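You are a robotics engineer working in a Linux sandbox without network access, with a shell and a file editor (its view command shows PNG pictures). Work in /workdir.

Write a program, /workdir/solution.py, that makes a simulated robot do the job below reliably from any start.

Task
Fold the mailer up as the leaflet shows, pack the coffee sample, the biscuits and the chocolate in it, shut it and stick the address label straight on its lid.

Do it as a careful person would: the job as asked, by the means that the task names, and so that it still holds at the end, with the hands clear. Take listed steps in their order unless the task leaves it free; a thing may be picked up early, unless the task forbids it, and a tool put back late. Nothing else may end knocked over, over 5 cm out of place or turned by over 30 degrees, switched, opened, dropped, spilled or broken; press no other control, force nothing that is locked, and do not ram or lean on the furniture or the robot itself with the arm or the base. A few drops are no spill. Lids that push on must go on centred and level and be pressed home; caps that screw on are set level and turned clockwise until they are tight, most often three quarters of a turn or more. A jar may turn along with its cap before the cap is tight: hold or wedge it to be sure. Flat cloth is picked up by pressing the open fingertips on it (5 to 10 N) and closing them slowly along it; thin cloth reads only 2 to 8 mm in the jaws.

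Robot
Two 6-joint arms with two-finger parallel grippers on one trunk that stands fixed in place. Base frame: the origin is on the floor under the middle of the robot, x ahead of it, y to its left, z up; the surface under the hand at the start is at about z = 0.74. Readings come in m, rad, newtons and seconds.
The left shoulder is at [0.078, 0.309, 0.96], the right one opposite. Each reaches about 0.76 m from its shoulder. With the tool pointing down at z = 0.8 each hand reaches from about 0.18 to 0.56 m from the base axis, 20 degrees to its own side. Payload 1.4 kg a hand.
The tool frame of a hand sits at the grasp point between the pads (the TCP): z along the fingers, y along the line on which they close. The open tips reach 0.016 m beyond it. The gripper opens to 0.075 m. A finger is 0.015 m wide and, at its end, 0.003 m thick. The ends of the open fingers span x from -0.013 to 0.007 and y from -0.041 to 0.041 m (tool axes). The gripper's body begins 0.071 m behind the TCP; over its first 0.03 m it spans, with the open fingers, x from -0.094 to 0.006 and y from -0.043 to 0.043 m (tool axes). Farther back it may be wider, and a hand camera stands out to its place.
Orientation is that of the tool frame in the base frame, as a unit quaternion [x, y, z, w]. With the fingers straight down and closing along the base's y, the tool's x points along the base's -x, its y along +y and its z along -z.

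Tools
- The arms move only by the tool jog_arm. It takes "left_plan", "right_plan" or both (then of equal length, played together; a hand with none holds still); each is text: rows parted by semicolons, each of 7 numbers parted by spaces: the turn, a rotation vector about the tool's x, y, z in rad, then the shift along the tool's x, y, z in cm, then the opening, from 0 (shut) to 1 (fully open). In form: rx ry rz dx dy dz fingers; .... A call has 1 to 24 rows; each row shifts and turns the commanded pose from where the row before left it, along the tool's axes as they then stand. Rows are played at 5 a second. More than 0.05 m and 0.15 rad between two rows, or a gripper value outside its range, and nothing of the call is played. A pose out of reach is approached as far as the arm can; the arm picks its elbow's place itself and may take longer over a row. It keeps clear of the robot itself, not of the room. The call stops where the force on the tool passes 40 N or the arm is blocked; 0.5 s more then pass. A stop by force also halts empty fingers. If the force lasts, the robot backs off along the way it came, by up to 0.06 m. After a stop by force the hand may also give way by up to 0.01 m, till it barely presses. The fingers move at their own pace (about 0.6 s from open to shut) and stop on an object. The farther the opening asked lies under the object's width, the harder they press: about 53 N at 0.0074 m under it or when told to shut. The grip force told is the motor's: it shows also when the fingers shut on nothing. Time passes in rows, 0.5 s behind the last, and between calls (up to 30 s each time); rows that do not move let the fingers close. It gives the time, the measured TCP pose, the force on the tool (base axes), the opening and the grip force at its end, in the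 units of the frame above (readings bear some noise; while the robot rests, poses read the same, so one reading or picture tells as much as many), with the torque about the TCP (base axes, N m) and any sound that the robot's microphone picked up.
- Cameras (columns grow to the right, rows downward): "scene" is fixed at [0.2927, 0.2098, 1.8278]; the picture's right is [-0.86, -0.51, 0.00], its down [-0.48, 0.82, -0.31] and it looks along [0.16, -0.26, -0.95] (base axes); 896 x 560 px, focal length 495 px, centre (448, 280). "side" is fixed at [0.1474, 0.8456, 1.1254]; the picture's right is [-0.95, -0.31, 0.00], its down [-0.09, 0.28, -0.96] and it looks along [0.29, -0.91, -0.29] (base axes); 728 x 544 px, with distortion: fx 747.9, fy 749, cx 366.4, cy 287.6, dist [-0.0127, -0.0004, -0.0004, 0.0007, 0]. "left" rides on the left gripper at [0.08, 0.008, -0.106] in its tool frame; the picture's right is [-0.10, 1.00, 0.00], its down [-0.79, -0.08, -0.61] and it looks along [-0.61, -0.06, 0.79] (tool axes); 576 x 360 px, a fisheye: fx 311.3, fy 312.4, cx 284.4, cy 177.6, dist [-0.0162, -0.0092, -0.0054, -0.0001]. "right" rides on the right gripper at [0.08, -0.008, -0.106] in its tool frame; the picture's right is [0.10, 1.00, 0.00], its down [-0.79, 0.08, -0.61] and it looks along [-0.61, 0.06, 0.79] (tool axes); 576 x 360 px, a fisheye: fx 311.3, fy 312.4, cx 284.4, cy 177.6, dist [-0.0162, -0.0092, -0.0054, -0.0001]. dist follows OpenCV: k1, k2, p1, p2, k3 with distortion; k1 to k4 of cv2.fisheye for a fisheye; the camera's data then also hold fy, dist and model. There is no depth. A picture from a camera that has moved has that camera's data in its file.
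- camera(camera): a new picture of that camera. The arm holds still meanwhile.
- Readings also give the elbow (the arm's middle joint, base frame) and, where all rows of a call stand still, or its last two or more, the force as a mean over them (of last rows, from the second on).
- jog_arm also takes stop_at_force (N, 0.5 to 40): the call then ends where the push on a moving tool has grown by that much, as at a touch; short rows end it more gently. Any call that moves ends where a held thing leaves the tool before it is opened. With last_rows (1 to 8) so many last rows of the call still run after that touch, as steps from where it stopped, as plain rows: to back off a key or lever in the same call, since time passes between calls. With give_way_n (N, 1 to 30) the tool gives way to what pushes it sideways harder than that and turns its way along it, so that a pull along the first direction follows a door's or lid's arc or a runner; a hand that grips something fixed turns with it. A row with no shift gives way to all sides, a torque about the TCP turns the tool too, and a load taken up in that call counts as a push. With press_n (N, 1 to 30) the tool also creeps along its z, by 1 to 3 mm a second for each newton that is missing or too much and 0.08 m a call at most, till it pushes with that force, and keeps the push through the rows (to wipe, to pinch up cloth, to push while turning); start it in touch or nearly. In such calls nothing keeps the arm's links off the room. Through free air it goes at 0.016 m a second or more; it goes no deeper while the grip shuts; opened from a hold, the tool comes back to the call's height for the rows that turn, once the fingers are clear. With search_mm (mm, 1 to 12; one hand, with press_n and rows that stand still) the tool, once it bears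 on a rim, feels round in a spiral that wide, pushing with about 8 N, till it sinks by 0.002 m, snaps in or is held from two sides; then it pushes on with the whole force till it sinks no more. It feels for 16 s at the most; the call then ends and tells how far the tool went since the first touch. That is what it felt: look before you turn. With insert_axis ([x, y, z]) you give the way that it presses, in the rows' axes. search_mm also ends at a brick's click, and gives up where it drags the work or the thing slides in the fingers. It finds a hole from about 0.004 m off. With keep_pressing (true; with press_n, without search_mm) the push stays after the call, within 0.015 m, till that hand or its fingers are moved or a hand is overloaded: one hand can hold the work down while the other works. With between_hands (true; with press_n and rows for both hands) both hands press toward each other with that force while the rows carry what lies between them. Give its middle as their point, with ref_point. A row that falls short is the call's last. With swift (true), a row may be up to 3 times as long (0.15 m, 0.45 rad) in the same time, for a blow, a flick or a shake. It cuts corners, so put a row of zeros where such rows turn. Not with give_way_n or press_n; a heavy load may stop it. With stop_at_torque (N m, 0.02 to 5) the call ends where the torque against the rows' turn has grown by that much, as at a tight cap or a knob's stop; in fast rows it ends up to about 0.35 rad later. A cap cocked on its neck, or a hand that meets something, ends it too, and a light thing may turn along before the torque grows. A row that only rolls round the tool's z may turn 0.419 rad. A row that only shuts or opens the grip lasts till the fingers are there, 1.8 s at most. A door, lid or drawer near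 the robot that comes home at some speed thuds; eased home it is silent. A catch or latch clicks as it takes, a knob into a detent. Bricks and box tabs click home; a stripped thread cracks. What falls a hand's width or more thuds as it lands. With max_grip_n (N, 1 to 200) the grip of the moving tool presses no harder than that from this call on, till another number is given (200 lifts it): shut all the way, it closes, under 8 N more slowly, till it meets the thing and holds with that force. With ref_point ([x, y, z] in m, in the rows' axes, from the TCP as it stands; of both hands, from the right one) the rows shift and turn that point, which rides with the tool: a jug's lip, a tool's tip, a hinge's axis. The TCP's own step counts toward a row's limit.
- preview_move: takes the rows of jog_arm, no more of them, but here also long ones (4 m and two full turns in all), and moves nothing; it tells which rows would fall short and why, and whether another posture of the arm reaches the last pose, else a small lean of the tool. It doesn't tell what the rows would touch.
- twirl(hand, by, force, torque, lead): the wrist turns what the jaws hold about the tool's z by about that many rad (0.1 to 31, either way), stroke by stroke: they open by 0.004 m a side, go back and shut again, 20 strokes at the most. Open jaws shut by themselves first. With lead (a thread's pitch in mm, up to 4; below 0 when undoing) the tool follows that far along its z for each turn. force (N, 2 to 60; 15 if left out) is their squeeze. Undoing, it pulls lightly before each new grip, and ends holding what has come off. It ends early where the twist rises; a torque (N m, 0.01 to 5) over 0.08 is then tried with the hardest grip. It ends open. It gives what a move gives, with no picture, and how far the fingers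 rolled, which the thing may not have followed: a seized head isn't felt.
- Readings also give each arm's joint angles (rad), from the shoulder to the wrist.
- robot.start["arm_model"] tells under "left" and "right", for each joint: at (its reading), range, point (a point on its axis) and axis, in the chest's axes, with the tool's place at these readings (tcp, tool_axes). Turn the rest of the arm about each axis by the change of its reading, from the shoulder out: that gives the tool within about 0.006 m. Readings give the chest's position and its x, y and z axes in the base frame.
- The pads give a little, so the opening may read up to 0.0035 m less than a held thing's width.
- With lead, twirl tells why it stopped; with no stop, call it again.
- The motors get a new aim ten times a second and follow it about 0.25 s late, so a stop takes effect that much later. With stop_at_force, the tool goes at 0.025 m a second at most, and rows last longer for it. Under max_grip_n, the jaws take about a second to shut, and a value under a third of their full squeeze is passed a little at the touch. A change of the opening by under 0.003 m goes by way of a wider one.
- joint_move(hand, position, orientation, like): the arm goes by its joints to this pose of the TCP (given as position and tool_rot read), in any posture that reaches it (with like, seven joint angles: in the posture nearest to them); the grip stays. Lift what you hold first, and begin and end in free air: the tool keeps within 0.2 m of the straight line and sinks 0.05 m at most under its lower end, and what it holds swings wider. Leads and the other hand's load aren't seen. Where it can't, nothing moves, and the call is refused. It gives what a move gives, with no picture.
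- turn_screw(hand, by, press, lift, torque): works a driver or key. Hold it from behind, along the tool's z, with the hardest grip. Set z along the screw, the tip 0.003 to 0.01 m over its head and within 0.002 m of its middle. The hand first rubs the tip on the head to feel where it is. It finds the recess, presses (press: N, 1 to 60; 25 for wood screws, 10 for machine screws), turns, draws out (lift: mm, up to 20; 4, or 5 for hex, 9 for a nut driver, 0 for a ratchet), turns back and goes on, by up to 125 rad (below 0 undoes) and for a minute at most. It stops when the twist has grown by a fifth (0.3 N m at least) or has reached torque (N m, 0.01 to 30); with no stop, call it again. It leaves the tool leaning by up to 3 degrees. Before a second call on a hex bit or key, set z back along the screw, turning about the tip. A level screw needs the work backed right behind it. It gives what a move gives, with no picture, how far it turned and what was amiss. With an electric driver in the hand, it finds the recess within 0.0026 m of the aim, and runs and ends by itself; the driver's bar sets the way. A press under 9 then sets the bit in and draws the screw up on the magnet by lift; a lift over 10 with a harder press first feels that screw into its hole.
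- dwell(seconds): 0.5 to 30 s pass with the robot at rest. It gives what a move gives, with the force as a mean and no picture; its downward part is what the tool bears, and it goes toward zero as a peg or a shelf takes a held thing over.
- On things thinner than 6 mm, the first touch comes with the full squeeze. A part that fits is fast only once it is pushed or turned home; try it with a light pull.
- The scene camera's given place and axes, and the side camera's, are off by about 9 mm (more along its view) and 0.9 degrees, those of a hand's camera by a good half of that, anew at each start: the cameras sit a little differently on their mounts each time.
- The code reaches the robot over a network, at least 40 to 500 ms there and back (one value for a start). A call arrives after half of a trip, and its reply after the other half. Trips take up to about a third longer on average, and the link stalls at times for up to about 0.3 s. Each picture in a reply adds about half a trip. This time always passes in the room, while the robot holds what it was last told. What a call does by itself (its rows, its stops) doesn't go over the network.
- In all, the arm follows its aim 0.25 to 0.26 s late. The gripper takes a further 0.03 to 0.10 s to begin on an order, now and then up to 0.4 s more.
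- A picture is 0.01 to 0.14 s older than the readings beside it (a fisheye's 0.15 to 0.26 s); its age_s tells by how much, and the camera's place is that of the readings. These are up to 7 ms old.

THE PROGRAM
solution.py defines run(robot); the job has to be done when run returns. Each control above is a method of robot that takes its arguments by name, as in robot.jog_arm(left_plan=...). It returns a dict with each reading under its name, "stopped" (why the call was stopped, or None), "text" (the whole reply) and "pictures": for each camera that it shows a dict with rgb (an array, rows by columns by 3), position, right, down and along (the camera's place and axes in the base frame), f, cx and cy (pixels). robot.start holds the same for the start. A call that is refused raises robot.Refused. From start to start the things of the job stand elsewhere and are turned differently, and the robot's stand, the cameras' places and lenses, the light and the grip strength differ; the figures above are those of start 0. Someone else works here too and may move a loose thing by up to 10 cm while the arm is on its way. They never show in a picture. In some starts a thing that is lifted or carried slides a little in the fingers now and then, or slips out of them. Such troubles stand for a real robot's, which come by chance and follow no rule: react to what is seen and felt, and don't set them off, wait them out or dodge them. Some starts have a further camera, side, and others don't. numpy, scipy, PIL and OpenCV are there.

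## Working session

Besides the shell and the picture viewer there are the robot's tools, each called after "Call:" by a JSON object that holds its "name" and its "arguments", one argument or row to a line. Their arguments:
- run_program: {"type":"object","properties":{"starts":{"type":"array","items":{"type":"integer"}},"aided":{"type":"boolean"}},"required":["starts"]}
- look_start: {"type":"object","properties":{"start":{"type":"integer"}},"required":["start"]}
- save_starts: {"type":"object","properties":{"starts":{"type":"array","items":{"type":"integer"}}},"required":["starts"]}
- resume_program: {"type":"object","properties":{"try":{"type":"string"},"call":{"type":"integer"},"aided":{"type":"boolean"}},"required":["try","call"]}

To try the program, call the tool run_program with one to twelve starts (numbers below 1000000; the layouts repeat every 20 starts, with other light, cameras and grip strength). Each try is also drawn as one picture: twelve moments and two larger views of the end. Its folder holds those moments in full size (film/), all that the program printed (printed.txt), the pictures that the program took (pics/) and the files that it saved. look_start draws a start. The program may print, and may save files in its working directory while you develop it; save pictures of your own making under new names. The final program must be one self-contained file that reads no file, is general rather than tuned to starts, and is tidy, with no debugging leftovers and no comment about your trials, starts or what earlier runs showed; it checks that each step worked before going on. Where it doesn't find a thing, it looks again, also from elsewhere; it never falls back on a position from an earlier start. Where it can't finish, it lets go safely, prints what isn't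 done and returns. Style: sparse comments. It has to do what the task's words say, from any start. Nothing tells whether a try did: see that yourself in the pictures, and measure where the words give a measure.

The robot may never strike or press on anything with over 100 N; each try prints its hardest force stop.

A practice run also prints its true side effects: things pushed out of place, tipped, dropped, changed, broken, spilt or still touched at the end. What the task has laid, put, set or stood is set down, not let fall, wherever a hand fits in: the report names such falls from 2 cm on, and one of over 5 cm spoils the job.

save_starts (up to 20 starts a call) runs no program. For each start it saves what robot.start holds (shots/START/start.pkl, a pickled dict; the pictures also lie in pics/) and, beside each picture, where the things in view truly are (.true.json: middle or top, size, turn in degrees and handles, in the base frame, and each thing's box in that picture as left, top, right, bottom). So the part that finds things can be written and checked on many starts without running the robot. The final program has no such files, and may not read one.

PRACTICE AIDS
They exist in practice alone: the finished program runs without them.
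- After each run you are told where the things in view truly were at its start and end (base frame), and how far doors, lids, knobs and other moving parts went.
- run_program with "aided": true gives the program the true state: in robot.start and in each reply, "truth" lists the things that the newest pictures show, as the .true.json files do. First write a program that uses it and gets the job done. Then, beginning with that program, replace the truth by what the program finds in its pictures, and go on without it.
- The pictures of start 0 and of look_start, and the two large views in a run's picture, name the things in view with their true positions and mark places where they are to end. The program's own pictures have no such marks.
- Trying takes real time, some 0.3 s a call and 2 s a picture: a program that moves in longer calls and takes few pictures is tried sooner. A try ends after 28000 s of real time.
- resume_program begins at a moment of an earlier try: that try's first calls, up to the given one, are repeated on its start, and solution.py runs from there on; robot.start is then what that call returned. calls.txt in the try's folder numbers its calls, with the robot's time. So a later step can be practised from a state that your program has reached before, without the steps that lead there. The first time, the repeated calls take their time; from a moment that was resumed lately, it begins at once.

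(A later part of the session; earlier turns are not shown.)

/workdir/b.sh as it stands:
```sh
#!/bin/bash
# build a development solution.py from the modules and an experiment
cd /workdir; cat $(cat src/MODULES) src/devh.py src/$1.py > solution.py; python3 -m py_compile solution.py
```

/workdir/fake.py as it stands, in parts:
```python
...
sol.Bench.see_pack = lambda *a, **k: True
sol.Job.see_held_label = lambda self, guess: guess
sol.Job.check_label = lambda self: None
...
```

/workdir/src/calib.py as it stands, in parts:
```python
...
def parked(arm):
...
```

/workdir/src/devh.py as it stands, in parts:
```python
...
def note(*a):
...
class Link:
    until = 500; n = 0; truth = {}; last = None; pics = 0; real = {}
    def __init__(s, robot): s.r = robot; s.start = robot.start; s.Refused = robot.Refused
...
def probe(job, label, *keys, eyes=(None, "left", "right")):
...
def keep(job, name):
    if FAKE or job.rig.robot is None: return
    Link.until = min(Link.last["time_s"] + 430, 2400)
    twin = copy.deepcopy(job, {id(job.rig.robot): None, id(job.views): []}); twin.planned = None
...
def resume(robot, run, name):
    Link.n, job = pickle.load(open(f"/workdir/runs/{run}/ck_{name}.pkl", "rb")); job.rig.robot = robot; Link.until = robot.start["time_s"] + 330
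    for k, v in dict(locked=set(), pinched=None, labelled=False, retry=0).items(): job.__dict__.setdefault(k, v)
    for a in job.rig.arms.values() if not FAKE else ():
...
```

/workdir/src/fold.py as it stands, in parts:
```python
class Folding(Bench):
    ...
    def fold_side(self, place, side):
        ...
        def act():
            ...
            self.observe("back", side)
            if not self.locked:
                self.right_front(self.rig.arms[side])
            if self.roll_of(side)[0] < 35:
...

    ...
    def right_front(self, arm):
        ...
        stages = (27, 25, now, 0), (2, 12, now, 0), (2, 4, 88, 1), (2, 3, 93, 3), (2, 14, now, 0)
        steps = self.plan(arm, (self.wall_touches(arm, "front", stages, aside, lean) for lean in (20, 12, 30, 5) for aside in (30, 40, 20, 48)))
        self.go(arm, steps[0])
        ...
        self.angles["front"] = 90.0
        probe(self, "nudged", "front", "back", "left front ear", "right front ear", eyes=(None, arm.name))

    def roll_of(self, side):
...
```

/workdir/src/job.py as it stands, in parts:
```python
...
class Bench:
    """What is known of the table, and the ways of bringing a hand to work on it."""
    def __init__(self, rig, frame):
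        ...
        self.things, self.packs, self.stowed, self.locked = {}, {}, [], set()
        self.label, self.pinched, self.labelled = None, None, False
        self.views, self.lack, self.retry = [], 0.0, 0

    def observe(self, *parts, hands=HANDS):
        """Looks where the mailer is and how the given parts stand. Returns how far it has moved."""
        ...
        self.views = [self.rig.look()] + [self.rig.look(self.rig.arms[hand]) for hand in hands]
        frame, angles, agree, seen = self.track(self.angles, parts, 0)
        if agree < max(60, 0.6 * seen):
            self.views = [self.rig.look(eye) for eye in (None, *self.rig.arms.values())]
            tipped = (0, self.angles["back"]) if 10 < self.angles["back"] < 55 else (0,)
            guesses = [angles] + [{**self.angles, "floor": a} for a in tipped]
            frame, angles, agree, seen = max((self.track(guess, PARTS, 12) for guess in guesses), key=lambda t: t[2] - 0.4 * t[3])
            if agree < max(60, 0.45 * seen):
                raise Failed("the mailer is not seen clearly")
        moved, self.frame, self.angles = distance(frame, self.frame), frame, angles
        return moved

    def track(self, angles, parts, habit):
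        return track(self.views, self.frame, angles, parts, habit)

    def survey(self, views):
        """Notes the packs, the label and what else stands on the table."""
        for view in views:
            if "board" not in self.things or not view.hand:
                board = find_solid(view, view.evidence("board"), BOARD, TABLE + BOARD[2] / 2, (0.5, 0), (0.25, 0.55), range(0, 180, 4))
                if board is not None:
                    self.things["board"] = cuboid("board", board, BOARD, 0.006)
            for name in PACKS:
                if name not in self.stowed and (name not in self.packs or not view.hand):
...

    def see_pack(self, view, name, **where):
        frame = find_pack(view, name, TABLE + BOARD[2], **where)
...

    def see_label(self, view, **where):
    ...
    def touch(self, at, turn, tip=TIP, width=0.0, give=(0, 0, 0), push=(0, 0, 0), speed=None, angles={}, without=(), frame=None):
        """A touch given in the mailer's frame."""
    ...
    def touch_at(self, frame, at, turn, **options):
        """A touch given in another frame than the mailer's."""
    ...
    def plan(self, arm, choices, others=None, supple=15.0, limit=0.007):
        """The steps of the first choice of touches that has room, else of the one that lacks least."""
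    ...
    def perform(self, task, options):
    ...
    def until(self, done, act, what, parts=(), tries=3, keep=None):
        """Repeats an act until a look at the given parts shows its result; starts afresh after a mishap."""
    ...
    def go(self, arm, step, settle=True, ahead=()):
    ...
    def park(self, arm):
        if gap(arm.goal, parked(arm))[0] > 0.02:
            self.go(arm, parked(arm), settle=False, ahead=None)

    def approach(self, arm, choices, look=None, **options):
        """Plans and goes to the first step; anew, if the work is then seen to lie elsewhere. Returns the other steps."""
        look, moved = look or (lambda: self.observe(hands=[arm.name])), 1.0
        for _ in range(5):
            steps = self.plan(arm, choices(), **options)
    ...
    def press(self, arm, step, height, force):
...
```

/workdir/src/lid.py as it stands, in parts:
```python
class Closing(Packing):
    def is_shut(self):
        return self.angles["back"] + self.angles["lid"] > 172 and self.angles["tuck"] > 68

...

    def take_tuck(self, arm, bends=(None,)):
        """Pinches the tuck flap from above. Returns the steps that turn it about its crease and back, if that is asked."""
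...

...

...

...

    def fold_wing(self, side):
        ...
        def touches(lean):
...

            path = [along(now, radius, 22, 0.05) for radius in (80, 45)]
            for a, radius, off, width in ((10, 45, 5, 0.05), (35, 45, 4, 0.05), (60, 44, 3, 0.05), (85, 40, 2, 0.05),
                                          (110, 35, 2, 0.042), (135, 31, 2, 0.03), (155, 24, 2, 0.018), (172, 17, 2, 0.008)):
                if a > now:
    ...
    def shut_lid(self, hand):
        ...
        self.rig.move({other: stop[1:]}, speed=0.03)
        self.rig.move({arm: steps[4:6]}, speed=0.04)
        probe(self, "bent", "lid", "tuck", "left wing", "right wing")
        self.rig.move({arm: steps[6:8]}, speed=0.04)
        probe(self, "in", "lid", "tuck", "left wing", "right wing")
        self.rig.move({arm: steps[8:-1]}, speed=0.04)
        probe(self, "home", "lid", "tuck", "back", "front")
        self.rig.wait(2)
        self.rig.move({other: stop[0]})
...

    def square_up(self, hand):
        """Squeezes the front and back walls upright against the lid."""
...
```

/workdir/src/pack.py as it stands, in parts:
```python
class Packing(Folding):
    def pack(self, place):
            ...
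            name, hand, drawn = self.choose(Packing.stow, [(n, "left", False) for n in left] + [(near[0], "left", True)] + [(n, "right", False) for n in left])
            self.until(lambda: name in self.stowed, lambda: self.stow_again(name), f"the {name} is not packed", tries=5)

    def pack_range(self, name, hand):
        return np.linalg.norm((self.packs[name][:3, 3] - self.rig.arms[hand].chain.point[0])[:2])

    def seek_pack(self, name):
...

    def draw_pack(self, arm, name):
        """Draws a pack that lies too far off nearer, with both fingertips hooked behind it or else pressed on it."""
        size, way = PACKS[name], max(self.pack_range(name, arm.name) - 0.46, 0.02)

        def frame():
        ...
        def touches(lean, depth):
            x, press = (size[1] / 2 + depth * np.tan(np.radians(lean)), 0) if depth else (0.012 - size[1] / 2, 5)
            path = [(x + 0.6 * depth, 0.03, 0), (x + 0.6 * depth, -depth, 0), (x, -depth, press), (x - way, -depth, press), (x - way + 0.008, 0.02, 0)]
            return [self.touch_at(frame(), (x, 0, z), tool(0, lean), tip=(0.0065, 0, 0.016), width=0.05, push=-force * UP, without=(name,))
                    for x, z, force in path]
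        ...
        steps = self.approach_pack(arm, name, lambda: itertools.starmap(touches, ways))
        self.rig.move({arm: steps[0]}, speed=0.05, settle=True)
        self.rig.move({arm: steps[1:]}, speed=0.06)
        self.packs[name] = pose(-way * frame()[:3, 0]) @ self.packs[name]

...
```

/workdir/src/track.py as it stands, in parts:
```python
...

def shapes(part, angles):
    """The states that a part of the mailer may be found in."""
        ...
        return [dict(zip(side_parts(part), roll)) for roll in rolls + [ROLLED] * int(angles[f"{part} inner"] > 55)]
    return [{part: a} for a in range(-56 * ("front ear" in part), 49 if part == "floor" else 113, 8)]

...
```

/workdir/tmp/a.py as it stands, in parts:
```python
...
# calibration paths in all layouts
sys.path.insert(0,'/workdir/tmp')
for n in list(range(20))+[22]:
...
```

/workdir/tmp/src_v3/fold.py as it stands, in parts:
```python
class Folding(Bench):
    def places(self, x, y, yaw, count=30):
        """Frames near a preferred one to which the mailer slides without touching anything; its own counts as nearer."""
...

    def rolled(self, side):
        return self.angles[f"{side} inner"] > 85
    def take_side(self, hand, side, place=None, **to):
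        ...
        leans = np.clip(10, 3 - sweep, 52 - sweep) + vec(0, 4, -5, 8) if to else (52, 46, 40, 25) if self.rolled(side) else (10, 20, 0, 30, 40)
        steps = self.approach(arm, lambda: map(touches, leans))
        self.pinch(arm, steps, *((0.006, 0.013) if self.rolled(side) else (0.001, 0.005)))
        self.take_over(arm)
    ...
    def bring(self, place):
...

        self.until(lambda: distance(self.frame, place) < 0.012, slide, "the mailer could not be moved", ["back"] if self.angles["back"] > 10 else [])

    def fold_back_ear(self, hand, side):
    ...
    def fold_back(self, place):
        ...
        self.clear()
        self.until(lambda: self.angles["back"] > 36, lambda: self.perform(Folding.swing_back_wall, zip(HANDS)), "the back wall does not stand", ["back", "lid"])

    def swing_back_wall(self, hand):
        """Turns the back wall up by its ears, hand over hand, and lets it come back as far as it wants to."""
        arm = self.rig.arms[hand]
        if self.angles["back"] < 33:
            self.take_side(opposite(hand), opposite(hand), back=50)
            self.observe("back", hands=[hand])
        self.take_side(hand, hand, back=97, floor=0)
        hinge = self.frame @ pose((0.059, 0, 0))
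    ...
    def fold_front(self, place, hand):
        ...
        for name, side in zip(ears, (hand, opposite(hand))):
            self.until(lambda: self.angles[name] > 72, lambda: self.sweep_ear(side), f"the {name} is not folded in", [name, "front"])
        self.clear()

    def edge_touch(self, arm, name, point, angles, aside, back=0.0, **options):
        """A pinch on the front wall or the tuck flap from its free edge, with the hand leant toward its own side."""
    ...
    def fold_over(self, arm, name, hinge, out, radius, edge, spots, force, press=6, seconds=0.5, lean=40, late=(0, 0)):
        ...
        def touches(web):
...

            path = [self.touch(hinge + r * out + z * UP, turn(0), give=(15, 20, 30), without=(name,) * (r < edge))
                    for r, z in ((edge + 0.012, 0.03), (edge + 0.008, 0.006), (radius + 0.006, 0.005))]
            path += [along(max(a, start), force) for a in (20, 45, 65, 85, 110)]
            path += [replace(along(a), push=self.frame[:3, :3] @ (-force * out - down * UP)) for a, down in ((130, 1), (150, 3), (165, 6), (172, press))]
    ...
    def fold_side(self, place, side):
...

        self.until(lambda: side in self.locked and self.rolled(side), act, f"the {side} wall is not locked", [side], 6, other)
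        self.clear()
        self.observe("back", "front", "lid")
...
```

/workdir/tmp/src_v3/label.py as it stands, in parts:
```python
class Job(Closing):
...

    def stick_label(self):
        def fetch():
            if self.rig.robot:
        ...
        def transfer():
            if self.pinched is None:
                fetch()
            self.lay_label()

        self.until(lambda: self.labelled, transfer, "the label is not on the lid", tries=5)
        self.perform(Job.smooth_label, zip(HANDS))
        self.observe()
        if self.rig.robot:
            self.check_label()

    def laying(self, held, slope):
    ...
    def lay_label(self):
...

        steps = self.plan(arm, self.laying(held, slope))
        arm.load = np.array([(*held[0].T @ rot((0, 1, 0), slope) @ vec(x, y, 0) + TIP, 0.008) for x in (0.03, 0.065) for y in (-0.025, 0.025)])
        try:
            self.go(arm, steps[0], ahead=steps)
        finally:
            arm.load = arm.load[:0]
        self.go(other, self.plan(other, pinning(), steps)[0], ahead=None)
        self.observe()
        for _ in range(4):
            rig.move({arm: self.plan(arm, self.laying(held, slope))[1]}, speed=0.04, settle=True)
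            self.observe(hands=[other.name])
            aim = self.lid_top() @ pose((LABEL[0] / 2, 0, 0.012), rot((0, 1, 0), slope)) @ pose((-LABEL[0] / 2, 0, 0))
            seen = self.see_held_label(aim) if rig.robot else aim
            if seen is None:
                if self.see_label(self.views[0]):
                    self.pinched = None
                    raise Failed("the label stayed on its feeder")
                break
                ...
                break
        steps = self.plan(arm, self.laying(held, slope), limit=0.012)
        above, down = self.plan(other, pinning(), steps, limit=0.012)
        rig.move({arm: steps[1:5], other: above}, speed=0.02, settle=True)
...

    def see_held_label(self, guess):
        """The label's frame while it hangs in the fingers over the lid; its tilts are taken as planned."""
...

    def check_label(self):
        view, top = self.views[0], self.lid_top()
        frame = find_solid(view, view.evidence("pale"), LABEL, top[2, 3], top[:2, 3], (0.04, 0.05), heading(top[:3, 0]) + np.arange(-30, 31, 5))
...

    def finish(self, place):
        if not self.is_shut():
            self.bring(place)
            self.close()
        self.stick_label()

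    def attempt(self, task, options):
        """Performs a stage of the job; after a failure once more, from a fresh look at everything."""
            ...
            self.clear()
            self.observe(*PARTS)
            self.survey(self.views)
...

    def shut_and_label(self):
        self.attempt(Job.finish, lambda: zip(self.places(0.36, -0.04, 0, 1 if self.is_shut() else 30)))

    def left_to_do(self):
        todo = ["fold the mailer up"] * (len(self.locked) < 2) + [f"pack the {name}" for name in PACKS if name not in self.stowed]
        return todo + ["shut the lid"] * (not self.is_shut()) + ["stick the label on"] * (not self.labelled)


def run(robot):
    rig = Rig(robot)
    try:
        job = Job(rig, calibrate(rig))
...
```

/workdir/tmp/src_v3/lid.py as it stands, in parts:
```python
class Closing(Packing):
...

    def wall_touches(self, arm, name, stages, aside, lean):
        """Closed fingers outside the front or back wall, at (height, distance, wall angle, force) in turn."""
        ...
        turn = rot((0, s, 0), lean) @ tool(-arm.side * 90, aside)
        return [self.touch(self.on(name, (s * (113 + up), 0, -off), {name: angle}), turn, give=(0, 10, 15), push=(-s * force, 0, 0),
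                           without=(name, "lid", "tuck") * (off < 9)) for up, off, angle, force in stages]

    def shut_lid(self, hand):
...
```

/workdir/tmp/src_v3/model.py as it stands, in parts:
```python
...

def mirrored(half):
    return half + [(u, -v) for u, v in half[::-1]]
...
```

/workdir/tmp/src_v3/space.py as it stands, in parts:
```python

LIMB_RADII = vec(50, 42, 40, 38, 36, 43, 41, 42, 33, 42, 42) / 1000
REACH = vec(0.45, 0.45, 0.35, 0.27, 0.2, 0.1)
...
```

```bash
cd /workdir; cp -r src tmp/src_v4; cat > tmp/e1.py <<'E'
import sys; sys.path.insert(0,'/workdir/tmp'); from ed import sub, cut
sub('space', 'LIMB_RADII = vec(50, 42, 40, 38, 36, 43, 41, 42, 33, 42, 42)', 'LIMB_RADII = vec(50, 42, 40, 38, 36, 43, 41, 46, 33, 42, 42)')
sub('track', '''    return [{part: a} for a in range(-56''', '''    if part == "shut":
        return [shut_at(back) for back in (83, 86, 89)]
    return [{part: a} for a in range(-56''')
sub('model', '''def mirrored(half):''', '''def shut_at(back):
    """The angles of the shut lid, which stays level as the back wall leans."""
    return {"back": back, "lid": 182 - back, "tuck": back - 3}


def mirrored(half):''')
sub('job', '''        self.label, self.pinched, self.labelled = None, None, False
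''', '''        self.board, self.board_shift, self.shut = None, np.zeros(3), False
        self.label, self.pinched, self.labelled = None, None, False
''', '''        frame, angles, agree, seen = self.track(self.angles, parts, 0)
''', '''        frame, angles, agree, seen = self.track(self.angles, self.loose_parts() if self.shut and parts else parts, 0)
''', '''            tipped = (0, self.angles["back"]) if 10 < self.angles["back"] < 55 else (0,)
''', '''            tipped = (0, self.angles["back"]) if self.may_tip() else (0,)
''', '''self.track(guess, PARTS, 12)''', '''self.track(guess, self.loose_parts(), 12)''',
'''        moved, self.frame, self.angles = distance(frame, self.frame), frame, angles
        return moved
''', '''        moved, self.frame, self.angles = distance(frame, self.frame), frame, angles
        if self.shut:
            self.angles.update(shut_at(np.clip(angles["back"], 80, 91)))
        return moved

    def may_tip(self):
        return 10 < self.angles["back"] < 55

    def loose_parts(self):
        return ["shut", "front"] if self.shut else [part for part in PARTS if "wing" in part or part.split()[0] not in self.locked]
''', '''                board = find_solid(view, view.evidence("board"), BOARD, TABLE + BOARD[2] / 2, (0.5, 0), (0.25, 0.55), range(0, 180, 4))
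                if board is not None:
                    self.things["board"] = cuboid("board", board, BOARD, 0.006)
''', '''                self.see_board(view)
''', '''    def see_pack(self, view, name, **where):''', '''    def see_board(self, view):
        frame = find_solid(view, view.evidence("board"), BOARD, TABLE + BOARD[2] / 2, (0.5, 0), (0.25, 0.55), range(0, 180, 4))
        if frame is not None:
            self.put_board(frame)
        return frame is not None

    def put_board(self, frame):
        self.board, self.things["board"] = frame, cuboid("board", frame, BOARD, 0.006)

    def see_pack(self, view, name, **where):''',
'''        if gap(arm.goal, parked(arm))[0] > 0.02:
            self.go(arm, parked(arm), settle=False, ahead=None)
''', '''        if gap(arm.goal, parked(arm))[0] > 0.02:
            try:
                self.go(arm, parked(arm), settle=False, ahead=None)
            except Failed:
                self.rig.move({arm: arm.goal @ pose((0, 0, -0.05))}, speed=0.06)
                self.go(arm, parked(arm), settle=False, ahead=None)
''')

cut('fold', '    def places(self', '    def rolled(self', '''    def room(self):
        """A function that gives the gap between the mailer, in a frame, and the other things."""
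        rim = rim_points(fold(self.angles))[::2]
        things = [BEAM_BLOCK, *self.things.values(), *(cuboid(n, T, PACKS[n], 0) for n, T in self.packs.items() if n not in self.stowed)]
        return lambda T: block_gaps(things, apply(T, rim)).min()

    def places(self, x, y, yaw, count=30):
        """Frames near a preferred one to which the mailer slides without touching anything; its own counts as nearer."""
        room = self.room()
        frames = [on_table(x + 0.02 * i, y + 0.025 * j, yaw + 9 * k) for i in range(-3, 5) for j in range(-6, 7) for k in range(-3, 4)]
        frames = sorted(frames + [self.frame], key=lambda T: distance(T, on_table(x, y, yaw)) - 0.03 * (T is self.frame))
        need = min(0.008, room(self.frame) - 0.002)
        free = (T for T in frames if T is self.frame or room(T) > 0.012 and all(room(blend(self.frame, T, s / 8)) > need for s in range(1, 8)))
        return itertools.islice(free, count)

''')
sub('fold', '''        steps = self.approach(arm, lambda: map(touches, leans))
''', '''        if not self.rig.other(arm).holding:
            self.park(self.rig.other(arm))
        steps = self.approach(arm, lambda: map(touches, leans))
''', '''        self.until(lambda: distance(self.frame, place) < 0.012, slide, "the mailer could not be moved", ["back"] if self.angles["back"] > 10 else [])
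''', '''        parts = ["floor"] * self.may_tip() + ["back"] * (self.angles["back"] > 10)
        self.until(lambda: distance(self.frame, place) < 0.012, slide, "the mailer could not be moved", parts)
''', '''        self.until(lambda: self.angles["back"] > 36, lambda: self.perform(Folding.swing_back_wall, zip(HANDS)), "the back wall does not stand", ["back", "lid"])

    def swing_back_wall(self, hand):
        """Turns the back wall up by its ears, hand over hand, and lets it come back as far as it wants to."""
        arm = self.rig.arms[hand]
        if self.angles["back"] < 33:
            self.take_side(opposite(hand), opposite(hand), back=50)
            self.observe("back", hands=[hand])
''', '''        ways = list(itertools.product((0, 0.03, 0.05), HANDS))
        self.until(lambda: self.angles["back"] > 36, lambda: self.perform(Folding.swing_back_wall, ways), "the back wall does not stand", ["floor", "back", "lid"])

    def swing_back_wall(self, onward, hand):
        """Turns the back wall up by its ears, hand over hand; half way, the mailer can slide on to where the lid lay."""
        arm, other = self.rig.arms[hand], self.rig.arms[opposite(hand)]
        if self.angles["back"] < 33 or onward:
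            self.take_side(other.name, other.name, back=50, floor=0)
            if onward:
                shift, held = pose((onward, 0, 0)), other.goal
                if self.room()(shift @ self.frame) < 0.008:
                    raise Failed("the mailer has no room")
                self.rig.move({other: [Step(held, -4 * UP), Step(shift @ held, -4 * UP), Step(shift @ held, -7 * UP)]}, speed=0.05)
                self.frame, self.lack = shift @ self.frame, max(self.lack, 0.003)
            self.observe("back", hands=[hand])
''', '''[name, "front"])
        self.clear()
''', '''[name, "front"])
        self.clear()
        self.observe("floor", "back")
''', '''            path = [self.touch(hinge + r * out + z * UP, turn(0), give=(15, 20, 30), without=(name,) * (r < edge))
                    for r, z in ((edge + 0.012, 0.03), (edge + 0.008, 0.006), (radius + 0.006, 0.005))]
''', '''            near, low = np.cos(np.radians(start)), max(0, edge * np.sin(np.radians(start)) - 0.022)
            way = (edge * near + 0.014, low + 0.03), (edge * near + 0.011, low + 0.006), (radius * near + 0.008, 0.6 * low + 0.005)
            path = [self.touch(hinge + r * out + z * UP, turn(0), give=(15, 20, 30), without=(name,) * (r < edge * near)) for r, z in way]
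''', '''                self.bring(place)
                self.take_side(far, far, back=90)
''', '''                self.bring(place)
                self.level()
                self.take_side(far, far, back=90)
''', '''        self.until(lambda: side in self.locked and self.rolled(side), act, f"the {side} wall is not locked", [side], 6, other)
''', '''        def done():
            if not self.rolled(side):
                self.locked.discard(side)
            return side in self.locked

        self.until(done, act, f"the {side} wall is not locked", [side, "floor"][:1 + self.may_tip()], 6, other)
        self.angles.update({f"{side} front ear": 90.0, f"{side} back ear": 90.0})
''', '''    def wall_touches(self, arm, name, stages, aside, lean):''', '''    def wall_touches(self, arm, name, stages, aside, lean, v=0, frame=None):''',
'''        return [self.touch(self.on(name, (s * (113 + up), 0, -off), {name: angle}), turn, give=(0, 10, 15), push=(-s * force, 0, 0),
                           without=(name, "lid", "tuck") * (off < 9)) for up, off, angle, force in stages]
''', '''        return [self.touch(self.on(name, (s * (113 + up), v, -off), {name: angle}), turn, give=(0, 10, 15), push=(-s * force, 0, 0),
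                           without=(name, "lid", "tuck") * (off < 9), frame=frame) for up, off, angle, force in stages]
''', '''(self.wall_touches(arm, "front", stages, aside, lean) for lean in (20, 12, 30, 5) for aside in (30, 40, 20, 48)))''',
'''(self.wall_touches(arm, "front", stages, aside, lean, arm.side * 35) for lean in (20, 12, 30, 5) for aside in (30, 40, 20, 48)))''',
'''            if not self.locked:
                self.right_front''', '''            if not self.locked and self.retry % 3 != 1:
                self.right_front''',
'''        probe(self, "nudged", "front", "back", "left front ear", "right front ear", eyes=(None, arm.name))
''', '')

sub('pack', '''f"the {name} is not packed", tries=5)
''', '''f"the {name} is not packed", tries=5)
        for _ in range(3):
            if np.linalg.norm(self.board_shift) > 0.02:
                self.drag_board(self.rig.arms[hand], -self.board_shift)
''', '''    def draw_pack(self, arm, name):
        """Draws a pack that lies too far off nearer, with both fingertips hooked behind it or else pressed on it."""
        size, way = PACKS[name], max(self.pack_range(name, arm.name) - 0.46, 0.02)
''', '''    def drag_board(self, arm, shift):
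        """Slides the board with both fingertips pressed on it, and notes how far it has been taken from its place."""
        def find():
            if self.rig.robot:
                self.park(arm)
                self.see_board(self.rig.look())
            return self.board

        def touches(along, lean):
            at, drag = apply(before, (along, 0, BOARD[2] / 2)), 3 * unit(shift)
            turn = tool(heading(at - arm.chain.point[0]), lean)
            path = (0, 0.035, 0, 0), (0, 0.004, 0, 0), (0, 0, 3, 0), (0, 0, 9, 0), (0, 0, 9, 1), (1, 0, 9, 1), (1, 0, 3, 0), (1, 0.035, 0, 0)
            return [self.touch_at(np.eye(4), at + s * shift + z * UP, turn, tip=(0.0065, 0, 0.016), width=0.06, without=("board", *PACKS)[:1 + 3 * s],
                                  push=self.frame[:3, :3].T @ (pull * drag - force * UP)) for s, z, force, pull in path]

        before = find()
        steps = self.plan(arm, (touches(along, lean) for along in (0, -0.04, 0.04, -0.08, 0.08) for lean in (15, 30, 42)), supple=1)
        self.go(arm, steps[0], ahead=steps)
        self.rig.move({arm: steps[1:]}, speed=0.04)
        self.put_board(pose(shift) @ before)
        shift = find()[:3, 3] - before[:3, 3]
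        self.board_shift = self.board_shift + shift
        self.packs.update({name: pose(shift) @ T for name, T in self.packs.items() if name not in self.stowed})
        note("   board dragged", shift * 1e3) if self.rig.robot else None

    def draw_pack(self, arm, name):
        """Draws a pack that lies too far off nearer, with both fingertips hooked behind it or else pressed on it."""
        for _ in range(2):
            excess = self.pack_range(name, arm.name) - 0.6
            if excess > 0.015 and self.packs[name][2, 3] > TABLE + BOARD[2] / 2 + PACKS[name][2] / 2:
                self.drag_board(arm, excess * unit((arm.chain.point[0] - self.packs[name][:3, 3]) * (1, 1, 0)))
                self.seek_pack(name)
        size, way = PACKS[name], max(self.pack_range(name, arm.name) - 0.46, 0.02)
''', '''            path = [(x + 0.6 * depth, 0.03, 0), (x + 0.6 * depth, -depth, 0), (x, -depth, press), (x - way, -depth, press), (x - way + 0.008, 0.02, 0)]
''', '''            path = [(-size[1] / 2, 0.035, 0), (x + 0.6 * depth, 0.02, 0), (x + 0.6 * depth, -depth, 0),
                    (x, -depth, press), (x - way, -depth, press), (x - way + 0.008, 0.02, 0)]
''', '''        self.rig.move({arm: steps[0]}, speed=0.05, settle=True)
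        self.rig.move({arm: steps[1:]}, speed=0.06)
''', '''        self.rig.move({arm: steps[:2]}, speed=0.05, settle=True)
        self.rig.move({arm: steps[2:]}, speed=0.06)
''')

cut('lid', '    def is_shut(self):', '    def take_tuck(', '''    def close(self, place):
        if self.is_shut():
            return
        self.bring(place)
        for side in HANDS:
            name = f"{side} wing"
            self.until(lambda: self.angles[name] > 88, lambda: self.fold_wing(side), f"the {name} is not folded in", [name, "lid", "tuck"], tries=4)
        self.clear()
        self.until(lambda: self.angles["tuck"] > 38, lambda: self.perform(Closing.bend_tuck, zip(HANDS)), "the tuck flap is not bent", ["lid", "tuck"])
        self.until(self.is_shut, lambda: self.perform(Closing.shut_lid, zip(HANDS)), "the lid is not shut", ["lid", "tuck", "back"])

    def is_shut(self):
        if not self.shut and self.angles["lid"] > 35:
            self.inspect_lid()
        return self.shut

    def inspect_lid(self):
        """Looks from the side whether any card stands above the mailer's walls."""
        arm = self.rig.left
        poses = ([self.touch((-0.03, v, z), tool(-75, 20), width=OPEN, give=(10, 10, 20))] for z in (0.15, 0.19) for v in (0.2, 0.16))
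        self.go(arm, self.plan(arm, poses, [])[0], settle=False)
        self.observe(hands=[arm.name])
        self.shut = self.rig.robot is None or card_above(self.views[1], self.frame) < 0.12
        if self.shut:
            self.angles.update({"left wing": 98.0, "right wing": 98.0}, **shut_at(np.clip(self.angles["back"], 83, 90)))
        self.observe("lid", "tuck", "left wing", "right wing", hands=[arm.name])
        self.park(arm)

''')
sub('lid', '''((10, 45, 5, 0.05), (35, 45, 4, 0.05), (60, 44, 3, 0.05), (85, 40, 2, 0.05),
                                          (110, 35, 2, 0.042), (135, 31, 2, 0.03), (155, 24, 2, 0.018), (172, 17, 2, 0.008)):''',
'''((10, 45, 5, 0.055), (35, 45, 4, 0.055), (60, 44, 3, 0.06), (85, 40, 2, 0.06), (100, 37, 2, 0.058),
                                          (115, 34, 2, 0.05), (135, 31, 2, 0.04), (155, 24, 2, 0.022), (172, 17, 2, 0.008)):''',
'''            path = [along(now, radius, 22, 0.05) for radius in (80, 45)]''', '''            path = [along(now, radius, 22, 0.055) for radius in (80, 45)]''',
'''        self.rig.move({arm: steps[4:6]}, speed=0.04)
        probe(self, "bent", "lid", "tuck", "left wing", "right wing")
        self.rig.move({arm: steps[6:8]}, speed=0.04)
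        probe(self, "in", "lid", "tuck", "left wing", "right wing")
        self.rig.move({arm: steps[8:-1]}, speed=0.04)
        probe(self, "home", "lid", "tuck", "back", "front")
''', '''        self.rig.move({arm: steps[4:6]}, speed=0.04)
        self.rig.wait(0.5)
        self.rig.move({arm: steps[6:8]}, speed=0.04)
        self.rig.wait(0.5)
        self.rig.move({arm: steps[8:-1]}, speed=0.04)
''')
cut('lid', '    def square_up(self, hand):', None, '''    def square_up(self, place, hand):
        """Squeezes the front and back walls upright against the lid, and takes the mailer to a place between them."""
        front = self.rig.arms[hand]
        back, paths = self.rig.other(front), {}
        for arm, name in ((back, "back"), (front, "front")):
            now = min(self.angles[name], 87)
            stages = (27, 25, now, 0), (2, 12, now, 0), (2, 4, now, 0), (2, 2, 91, 4), (2, 2, 93, 8)
            choices = (self.wall_touches(arm, name, stages, aside, lean) + self.wall_touches(arm, name, stages[::-1], aside, lean, frame=place)
                       for lean in (20, 12, 30) for aside in (40, 30, 48, 20))
            paths[arm] = self.plan(arm, choices, paths.get(back, []))
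        self.go(back, paths[back][0], ahead=paths[back][1:])
        self.go(front, paths[front][0], ahead=None)
        for first, last, speed in ((1, 3, 0.04), (3, 5, 0.01), (5, 6, 0.025)):
            self.rig.move({arm: steps[first:last] for arm, steps in paths.items()}, speed=speed)
        self.frame = place
        self.rig.wait(2)
        self.rig.move({arm: steps[6:] for arm, steps in paths.items()}, speed=0.03)
        self.angles.update(shut_at(89.5), front=91)
        self.clear()
        self.observe("shut")
''')
sub('track', '''def shapes(part, angles):''', '''def card_above(view, frame):
    """The share of card in what a picture shows just above the outline of the shut mailer."""
    masks = []
    for height in (0.083, 0.11):
        ends = apply(frame, corners((0.135, 0.2, height)) + vec(0.003, 0, height / 2))
        masks.append(cv2.fillConvexPoly(np.zeros(view.light.shape, np.uint8), cv2.convexHull(view.project(ends).round().astype(np.int32)), 1))
    band = view.evidence("card")[(masks[1] > masks[0]) & np.isfinite(view.light)]
    note("   card above", float(np.mean(band > 0.5)), len(band))
    return np.mean(band > 0.5) if len(band) > 200 else 1.0


def shapes(part, angles):''')

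sub('label', '''    def stick_label(self):
''', '''    def stick_label(self, place, hand):
''', '''        self.until(lambda: self.labelled, transfer, "the label is not on the lid", tries=5)
        self.perform(Job.smooth_label, zip(HANDS))
        self.observe()
        if self.rig.robot:
            self.check_label()
''', '''        if self.pinched is None:
            self.square_up(place, hand)
        self.until(lambda: self.labelled, transfer, "the label is not on the lid", ["shut"], tries=5)
        self.perform(Job.smooth_label, zip(HANDS))
        self.observe("shut")
''')
cut('label', '''        steps = self.plan(arm, self.laying(held, slope))
        arm.load''', '''        steps = self.plan(arm, self.laying(held, slope), limit=0.012)
        above, down''', '''        steps = self.plan(arm, self.laying(held, slope))
        above, _ = self.plan(other, pinning(), steps)
        arm.load = np.array([(*held[0].T @ rot((0, 1, 0), slope) @ vec(x, y, 0) + TIP, 0.008) for x in (0.03, 0.065) for y in (-0.025, 0.025)])
        try:
            self.park(other)
            self.go(arm, steps[0], ahead=None)
        finally:
            load, arm.load = arm.load, arm.load[:0]
        self.observe()
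        held = self.line_up(arm, held, slope)
        above, _ = self.plan(other, pinning(), self.plan(arm, self.laying(held, slope), limit=0.012), limit=0.012)
        arm.load = load
        try:
            self.go(other, above, ahead=None)
        finally:
            arm.load = load[:0]
''')
sub('label', '''        above, _ = self.plan(other, pinning(), steps)
        arm.load = np''', '''        arm.load = np''')
cut('label', '    def see_held_label(self, guess):', '    def check_label(self):', '''    def line_up(self, arm, held, slope):
        """Holds the label just over its place and corrects the hand by what is seen from above."""
        top = self.lid_top()
        aim = top @ pose((LABEL[0] / 2, 0, 0.012), rot((0, 1, 0), slope)) @ pose((-LABEL[0] / 2, 0, 0))
        for _ in range(3):
            self.rig.move({arm: self.plan(arm, self.laying(held, slope), limit=0.012)[1]}, speed=0.04, settle=True)
            if self.rig.robot is None:
                break
            view = self.rig.look()
            seen = self.see_held_label(view, aim)
            if seen is None and self.see_label(view):
                self.pinched = None
                raise Failed("the label stayed on its feeder")
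            if seen is None or distance(seen, aim) < 0.003:
                break
            better = inv(top) @ aim @ inv(seen) @ arm.goal
            nominal = apply(inv(top), self.label_touch(top, (held[0], 0 * UP), 0.012, slope).at)
            held = better[:3, :3], apply(better, TIP) - nominal
        return held

    def see_held_label(self, view, aim):
        """The label's frame while it hangs in the fingers over the lid; its tilts are taken as planned."""
        top = self.lid_top()
        frame, share = fit_solid(view, view.evidence("pale"), aim, LABEL, (11, 8, 5, 3, 2), (0.01, 0.01, 0.002, 0.03, 0.07, 0.2))
        seen = inv(top) @ frame
        far, turn = apply(seen, (LABEL[0] / 2, 0, 0)), heading(seen[:3, 1]) - 90
        note("   held label", share, "far", (far - (LABEL[0] / 2, 0, 0.012)) * 1e3, "turn", turn, "true", Link.truth.get("address label", {}).get("yaw"), Link.truth.get("mailer", {}).get("yaw"))
        if share > 0.5:
            return top @ pose((*far[:2], 0.012), rz(turn * (abs(turn) > 1.5)) @ (inv(top) @ aim)[:3, :3]) @ pose((-LABEL[0] / 2, 0, 0))

''')
cut('label', '    def finish(self, place):', '    def attempt(', '')
cut('label', '    def shut_and_label(self):', '    def left_to_do(', '''    def shut_and_label(self):
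        self.attempt(Job.close, lambda: zip(self.places(0.36, -0.04, 0)))
        self.attempt(Job.stick_label, lambda: itertools.product(self.places(0.375, -0.035, 0), HANDS))
        self.attempt(Job.square_up, lambda: itertools.product([self.frame], HANDS))
        self.inspect_lid()
        if not self.shut:
            raise Failed("the lid has come open")
        if self.rig.robot:
            self.check_label()

''')
sub('label', '(not self.is_shut())', '(not self.shut)', 'self.observe(*PARTS)', 'self.observe(*self.loose_parts())',
 'view, top = self.views[0], self.lid_top()', 'view, top = self.rig.look(), self.lid_top()')
sub('devh', 'Link.until = min(Link.last["time_s"] + 430, 2400)', 'Link.until = 2700', 'until = 500;', 'until = 2700;',
 'for k, v in dict(locked=set(), pinched=None, labelled=False, retry=0).items()', 'for k, v in dict(locked=set(), pinched=None, labelled=False, retry=0, shut=False, board=None, board_shift=np.zeros(3)).items()')
E
python3 tmp/e1.py && ./b.sh x2 && sed -n '/def lay_label/,/def line_up/p' src/label.py; cat tmp/ed.py
```

```text
    def lay_label(self):
        """Lines the label up over the lid by sight and lays it on, far end first; the other hand pins it for the release."""
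        rig, (arm, held, slope) = self.rig, self.pinched
        other = rig.other(arm)

        def pinning():
            for lean, toward in ((20, 60), (30, 75), (40, 75)):
                turn = tool(-other.side * toward, lean)
                yield [self.touch_at(self.lid_top(), (0.026, 0, z), turn, give=(10, 15, 25), without=("lid",) * (z < 0.01)) for z in (0.065, 0.005)]

        steps = self.plan(arm, self.laying(held, slope))
        arm.load = np.array([(*held[0].T @ rot((0, 1, 0), slope) @ vec(x, y, 0) + TIP, 0.008) for x in (0.03, 0.065) for y in (-0.025, 0.025)])
        try:
            self.park(other)
            self.go(arm, steps[0], ahead=None)
        finally:
            load, arm.load = arm.load, arm.load[:0]
        self.observe()
        held = self.line_up(arm, held, slope)
        above, _ = self.plan(other, pinning(), self.plan(arm, self.laying(held, slope), limit=0.012), limit=0.012)
        arm.load = load
        try:
            self.go(other, above, ahead=None)
        finally:
            arm.load = load[:0]
        steps = self.plan(arm, self.laying(held, slope), limit=0.012)
        above, down = self.plan(other, pinning(), steps, limit=0.012)
        rig.move({arm: steps[1:5], other: above}, speed=0.02, settle=True)
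        self.labelled = True
        self.press(other, down, self.lid_top()[2, 3], 5)
        rig.move({arm: steps[5:]}, speed=0.025)
        self.let_go(other)

    def line_up(self, arm, held, slope):
def sub(p, *pairs):
    p='/workdir/src/'+p+'.py'; s=open(p).read()
    for a,b in zip(pairs[::2],pairs[1::2]):
        assert s.count(a)==1, (p,a,s.count(a))
        s=s.replace(a,b)
    open(p,'w').write(s)
def cut(p, a, b, new):
    p='/workdir/src/'+p+'.py'; s=open(p).read()
    i=s.index(a); j=s.index(b,i) if b else len(s)
    open(p,'w').write(s[:i]+new+s[j:])
```

```bash
cd /workdir; cat > tmp/e2.py <<'E'
import sys; sys.path.insert(0,'/workdir/tmp'); from ed import sub, cut
sub('job', '''            tipped = (0, self.angles["back"]) if self.may_tip() else (0,)
            guesses = [angles] + [{**self.angles, "floor": a} for a in tipped]
''', '''            back = min(self.angles["back"], 48)
            guesses = [angles, {**self.angles, "floor": 0}] + [{**self.angles, "back": back, "floor": back}] * self.may_tip()
''', '''        return 10 < self.angles["back"] < 55
''', '''        return not self.locked and bool(self.angles["back"] > 10)
''')
sub('fold', '[side, "floor"][:1 + self.may_tip()], 6', '[side], 6', '"the back wall does not stand", ["floor", "back", "lid"])', '"the back wall does not stand", ["back", "lid"])',
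 '''["floor"] * self.may_tip() + ["back"] * (self.angles["back"] > 10)''', '''["floor", "back"] if self.may_tip() else ["back"] if self.locked else []''')
sub('pack', '''        for _ in range(3):
            if np.linalg.norm(self.board_shift) > 0.02:
                self.drag_board(self.rig.arms[hand], -self.board_shift)
''', '''
    def return_board(self):
        def drag():
            self.drag_board(self.rig.arms[HANDS[int(self.board[1, 3] < 0)]], -self.board_shift)

        with contextlib.suppress(Failed):
            self.until(lambda: np.linalg.norm(self.board_shift) < 0.02, drag, "the board is not back")
''')
sub('core', 'import copy\n', 'import contextlib\nimport copy\n')
sub('lid', '''        self.bring(place)
        for side in HANDS:''', '''        if self.angles["lid"] < 35:
            self.bring(place)
        for side in HANDS:''')
sub('label', '''        self.attempt(Job.pack, lambda: zip(self.places(0.345, -0.035, 0)))
''', '''        self.attempt(Job.pack, lambda: zip(self.places(0.345, -0.035, 0)))
        self.return_board()
''', '''        return todo + ["shut the lid"]''', '''        todo += ["put the board back"] * bool(np.linalg.norm(self.board_shift) > 0.04)
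        return todo + ["shut the lid"]''',
'''        print(f"Stopped, since {e}. Not done: {', '.join(job.left_to_do()) or 'the last touches'}.")
        try:
            job.clear()
        except Failed:
            print("The hands could not be taken clear.")
''', '''        print(f"Stopped, since {e}.")
        try:
            job.clear()
        except Failed:
            print("The hands could not be taken clear.")
    if job.left_to_do():
        print(f"Not done: {', '.join(job.left_to_do())}.")
''')
cut('label', '''        steps = self.plan(arm, self.laying(held, slope))
        arm.load = np''', '    def line_up(', '''        start = self.plan(arm, self.laying(held, slope))[0]
        label = np.array([(*held[0].T @ rot((0, 1, 0), slope) @ vec(x, y, 0) + TIP, 0.008) for x in (0.03, 0.065) for y in (-0.025, 0.025)])
        with arm.carrying(label):
            self.park(other)
            self.go(arm, start, ahead=None)
        self.observe()
        steps = self.plan(arm, self.laying(self.line_up(arm, held, slope), slope), limit=0.012)
        above, down = self.plan(other, pinning(), steps, limit=0.012)
        with arm.carrying(label):
            self.go(other, above, ahead=None)
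        rig.move({arm: steps[1:5]}, speed=0.02, settle=True)
        self.labelled = True
        try:
            self.press(other, down, self.lid_top()[2, 3], 5)
        finally:
            rig.move({arm: steps[5:]}, speed=0.025)
        self.let_go(other)

''')
sub('rig', '''    def room(self, goal):''', '''    @contextlib.contextmanager
    def carrying(self, balls):
        self.load = balls
        try:
            yield
        finally:
            self.load = balls[:0]

    def room(self, goal):''')
cut('pack', '''        arm.load = np.c_[''', '''        rig.move({arm: [Step(near.pose)''', '''        with arm.carrying(np.c_[apply(inv(taken) @ source, ends), [0.012] * 6]):
            try:
                rig.move({arm: pose(0.035 * UP) @ taken}, speed=0.08)
                above, *_ = self.plan(arm, laying(lean), supple=1)
                self.go(arm, above.pose)
                self.observe(hands=[hand])
                above, near, down = self.plan(arm, laying(lean), supple=1)
                if rig.robot and arm.width < size[1] - 0.008:
                    raise Failed(f"the {name} slipped out")
                self.go(arm, above.pose)
            except Failed:
                if rig.robot and arm.width > size[1] - 0.008:
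                    self.go(arm, pose(0.035 * UP) @ taken)
                    rig.move({arm: taken}, speed=0.05, settle=True)
                    self.packs[name] = source
                raise
''')
E
python3 tmp/e2.py && ./b.sh x2; python3 - <<'E'
s=open('/workdir/fake.py').read()
s=s.replace("sol.Job.see_held_label = lambda self, guess: guess","sol.Job.see_held_label = lambda self, view, guess: guess\nsol.card_above = lambda *a: 0\n_sb = sol.Bench.see_board\nsol.Bench.see_board = lambda self, view: view and _sb(self, view)")
open('/workdir/fake.py','w').write(s)
E
(OMP_NUM_THREADS=1 python3 fake.py 35 38 > tmp/f1.txt 2>&1 &) ; cd tmp; cat > t1.py <<'E'
from ld import *
for run, lo in (('082_start24',1259),('082_start29',1274),('082_start38',1400),('082_start23',1210),('082_start26',1150),('082_start21',1200),('080_start37',1100)):
    for f in sorted(glob.glob(f'/workdir/runs/{run}*/obs_*.pkl')):
        n=int(f[-8:-4])
        if n<lo: continue
        views, frame, guess, parts, F, A, truth = obs(run,n)
        if A.get('lid',0)<35: continue
        sol.note=lambda *a: None
        L=truth.get('address label')
        out=[round(float(card_above(v,F if F is not None else frame)),2) for v in views]
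        s=''
        if L and L.get('tilt',0)>20:
            job=Job.__new__(Job); job.frame=frame; job.angles={**guess,**shut_at(A['back'])}
            top=job.lid_top(); h=L['centre'][2]-.0425*np.sin(np.radians(L['tilt']))-.8115
            aim = top @ pose((LABEL[0] / 2, 0, h), rot((0, 1, 0), 40)) @ pose((-LABEL[0] / 2, 0, 0))
            fr, share = fit_solid(views[0], views[0].evidence("pale"), aim, LABEL, (11, 8, 5, 3, 2), (0.01, 0.01, 0.002, 0.03, 0.07, 0.2))
            seen=inv(top)@fr
            s=('share %.2f'%share, seen[:2,3]*1e3, round(heading(seen[:3,1])-90,1),'true',(np.array(L['centre'])-truth['mailer']['centre'])[:2]*1e3, L['yaw']-truth['mailer']['yaw'])
        print(run,n,'lid',round(A['lid']),out,*s)
E
python3 t1.py
```

```text
082_start24 1335 lid 93 [1.0, 0.0, 0.0] share 0.25 [14.2  0.1] 1.7 true [11. -1.] 0.0
082_start24 1345 lid 93 [1.0, 0.0] share 0.28 [12.5  2.8] 1.1 true [11.  2.] 1.0
082_start24 1349 lid 93 [1.0, 0.0] share 0.28 [13.9 -0.8] 1.4 true [12. -2.] 0.0
082_start24 1356 lid 93 [1.0, 0.0] share 0.17 [10.9  1.8] -0.2 true [16.  2.] 0.0
082_start24 1377 lid 93 [1.0, 0.0, 0.0]
082_start29 1320 lid 93 [1.0, 0.0, 0.0] share 0.25 [14.4  1.7] 0.6 true [12. -1.] 0.0
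082_start29 1332 lid 93 [1.0, 0.0] share 0.30 [11.9 -0.6] -0.0 true [12. -1.] -1.0
082_start29 1338 lid 93 [1.0, 0.0] share 0.25 [14.8 -0.9] 1.3 true [16. -2.] -1.0
082_start29 1358 lid 93 [1.0, 0.0, 0.0]
082_start38 1450 lid 93 [1.0, 0.0, 0.0] share 0.00 [9.9 0. ] 0.0 true [8. 4.] 0.0
082_start38 1459 lid 93 [1.0, 0.0] share 0.00 [ 9.9 -0. ] 0.0 true [13. 12.] 0.0
082_start38 1469 lid 93 [1.0, 0.0] share 0.00 [ 9.9 -0. ] 0.0 true [15.  0.] 1.0
082_start38 1479 lid 93 [1.0, 0.0] share 0.00 [ 9.9 -0. ] 0.0 true [15.  1.] 3.0
082_start38 1487 lid 93 [1.0, 0.0] share 0.00 [9.9 0. ] 0.0 true [13. -2.] 3.0
082_start38 1508 lid 96 [1.0, 0.0, 0.0]
082_start38 1549 lid 99 [0.0, 0.0, 0.0]
082_start23 1248 lid 99 [0.0, 0.0, 0.0] share 0.42 [8.6 2.4] 3.4 true [13.  1.] -6.0
082_start23 1259 lid 99 [0.0, 0.0] share 0.45 [10.4 -0.2] 2.3 true [27. -2.] -6.0
082_start23 1278 lid 99 [0.0, 0.0, 0.0]
082_start26 1179 lid 98 [0.0, 0.0]
082_start26 1236 lid 99 [0.0, 0.01]
080_start37 1149 lid 70 [1.0, 0.29, 0.34]
080_start37 1162 lid 52 [1.0, 0.37]
```

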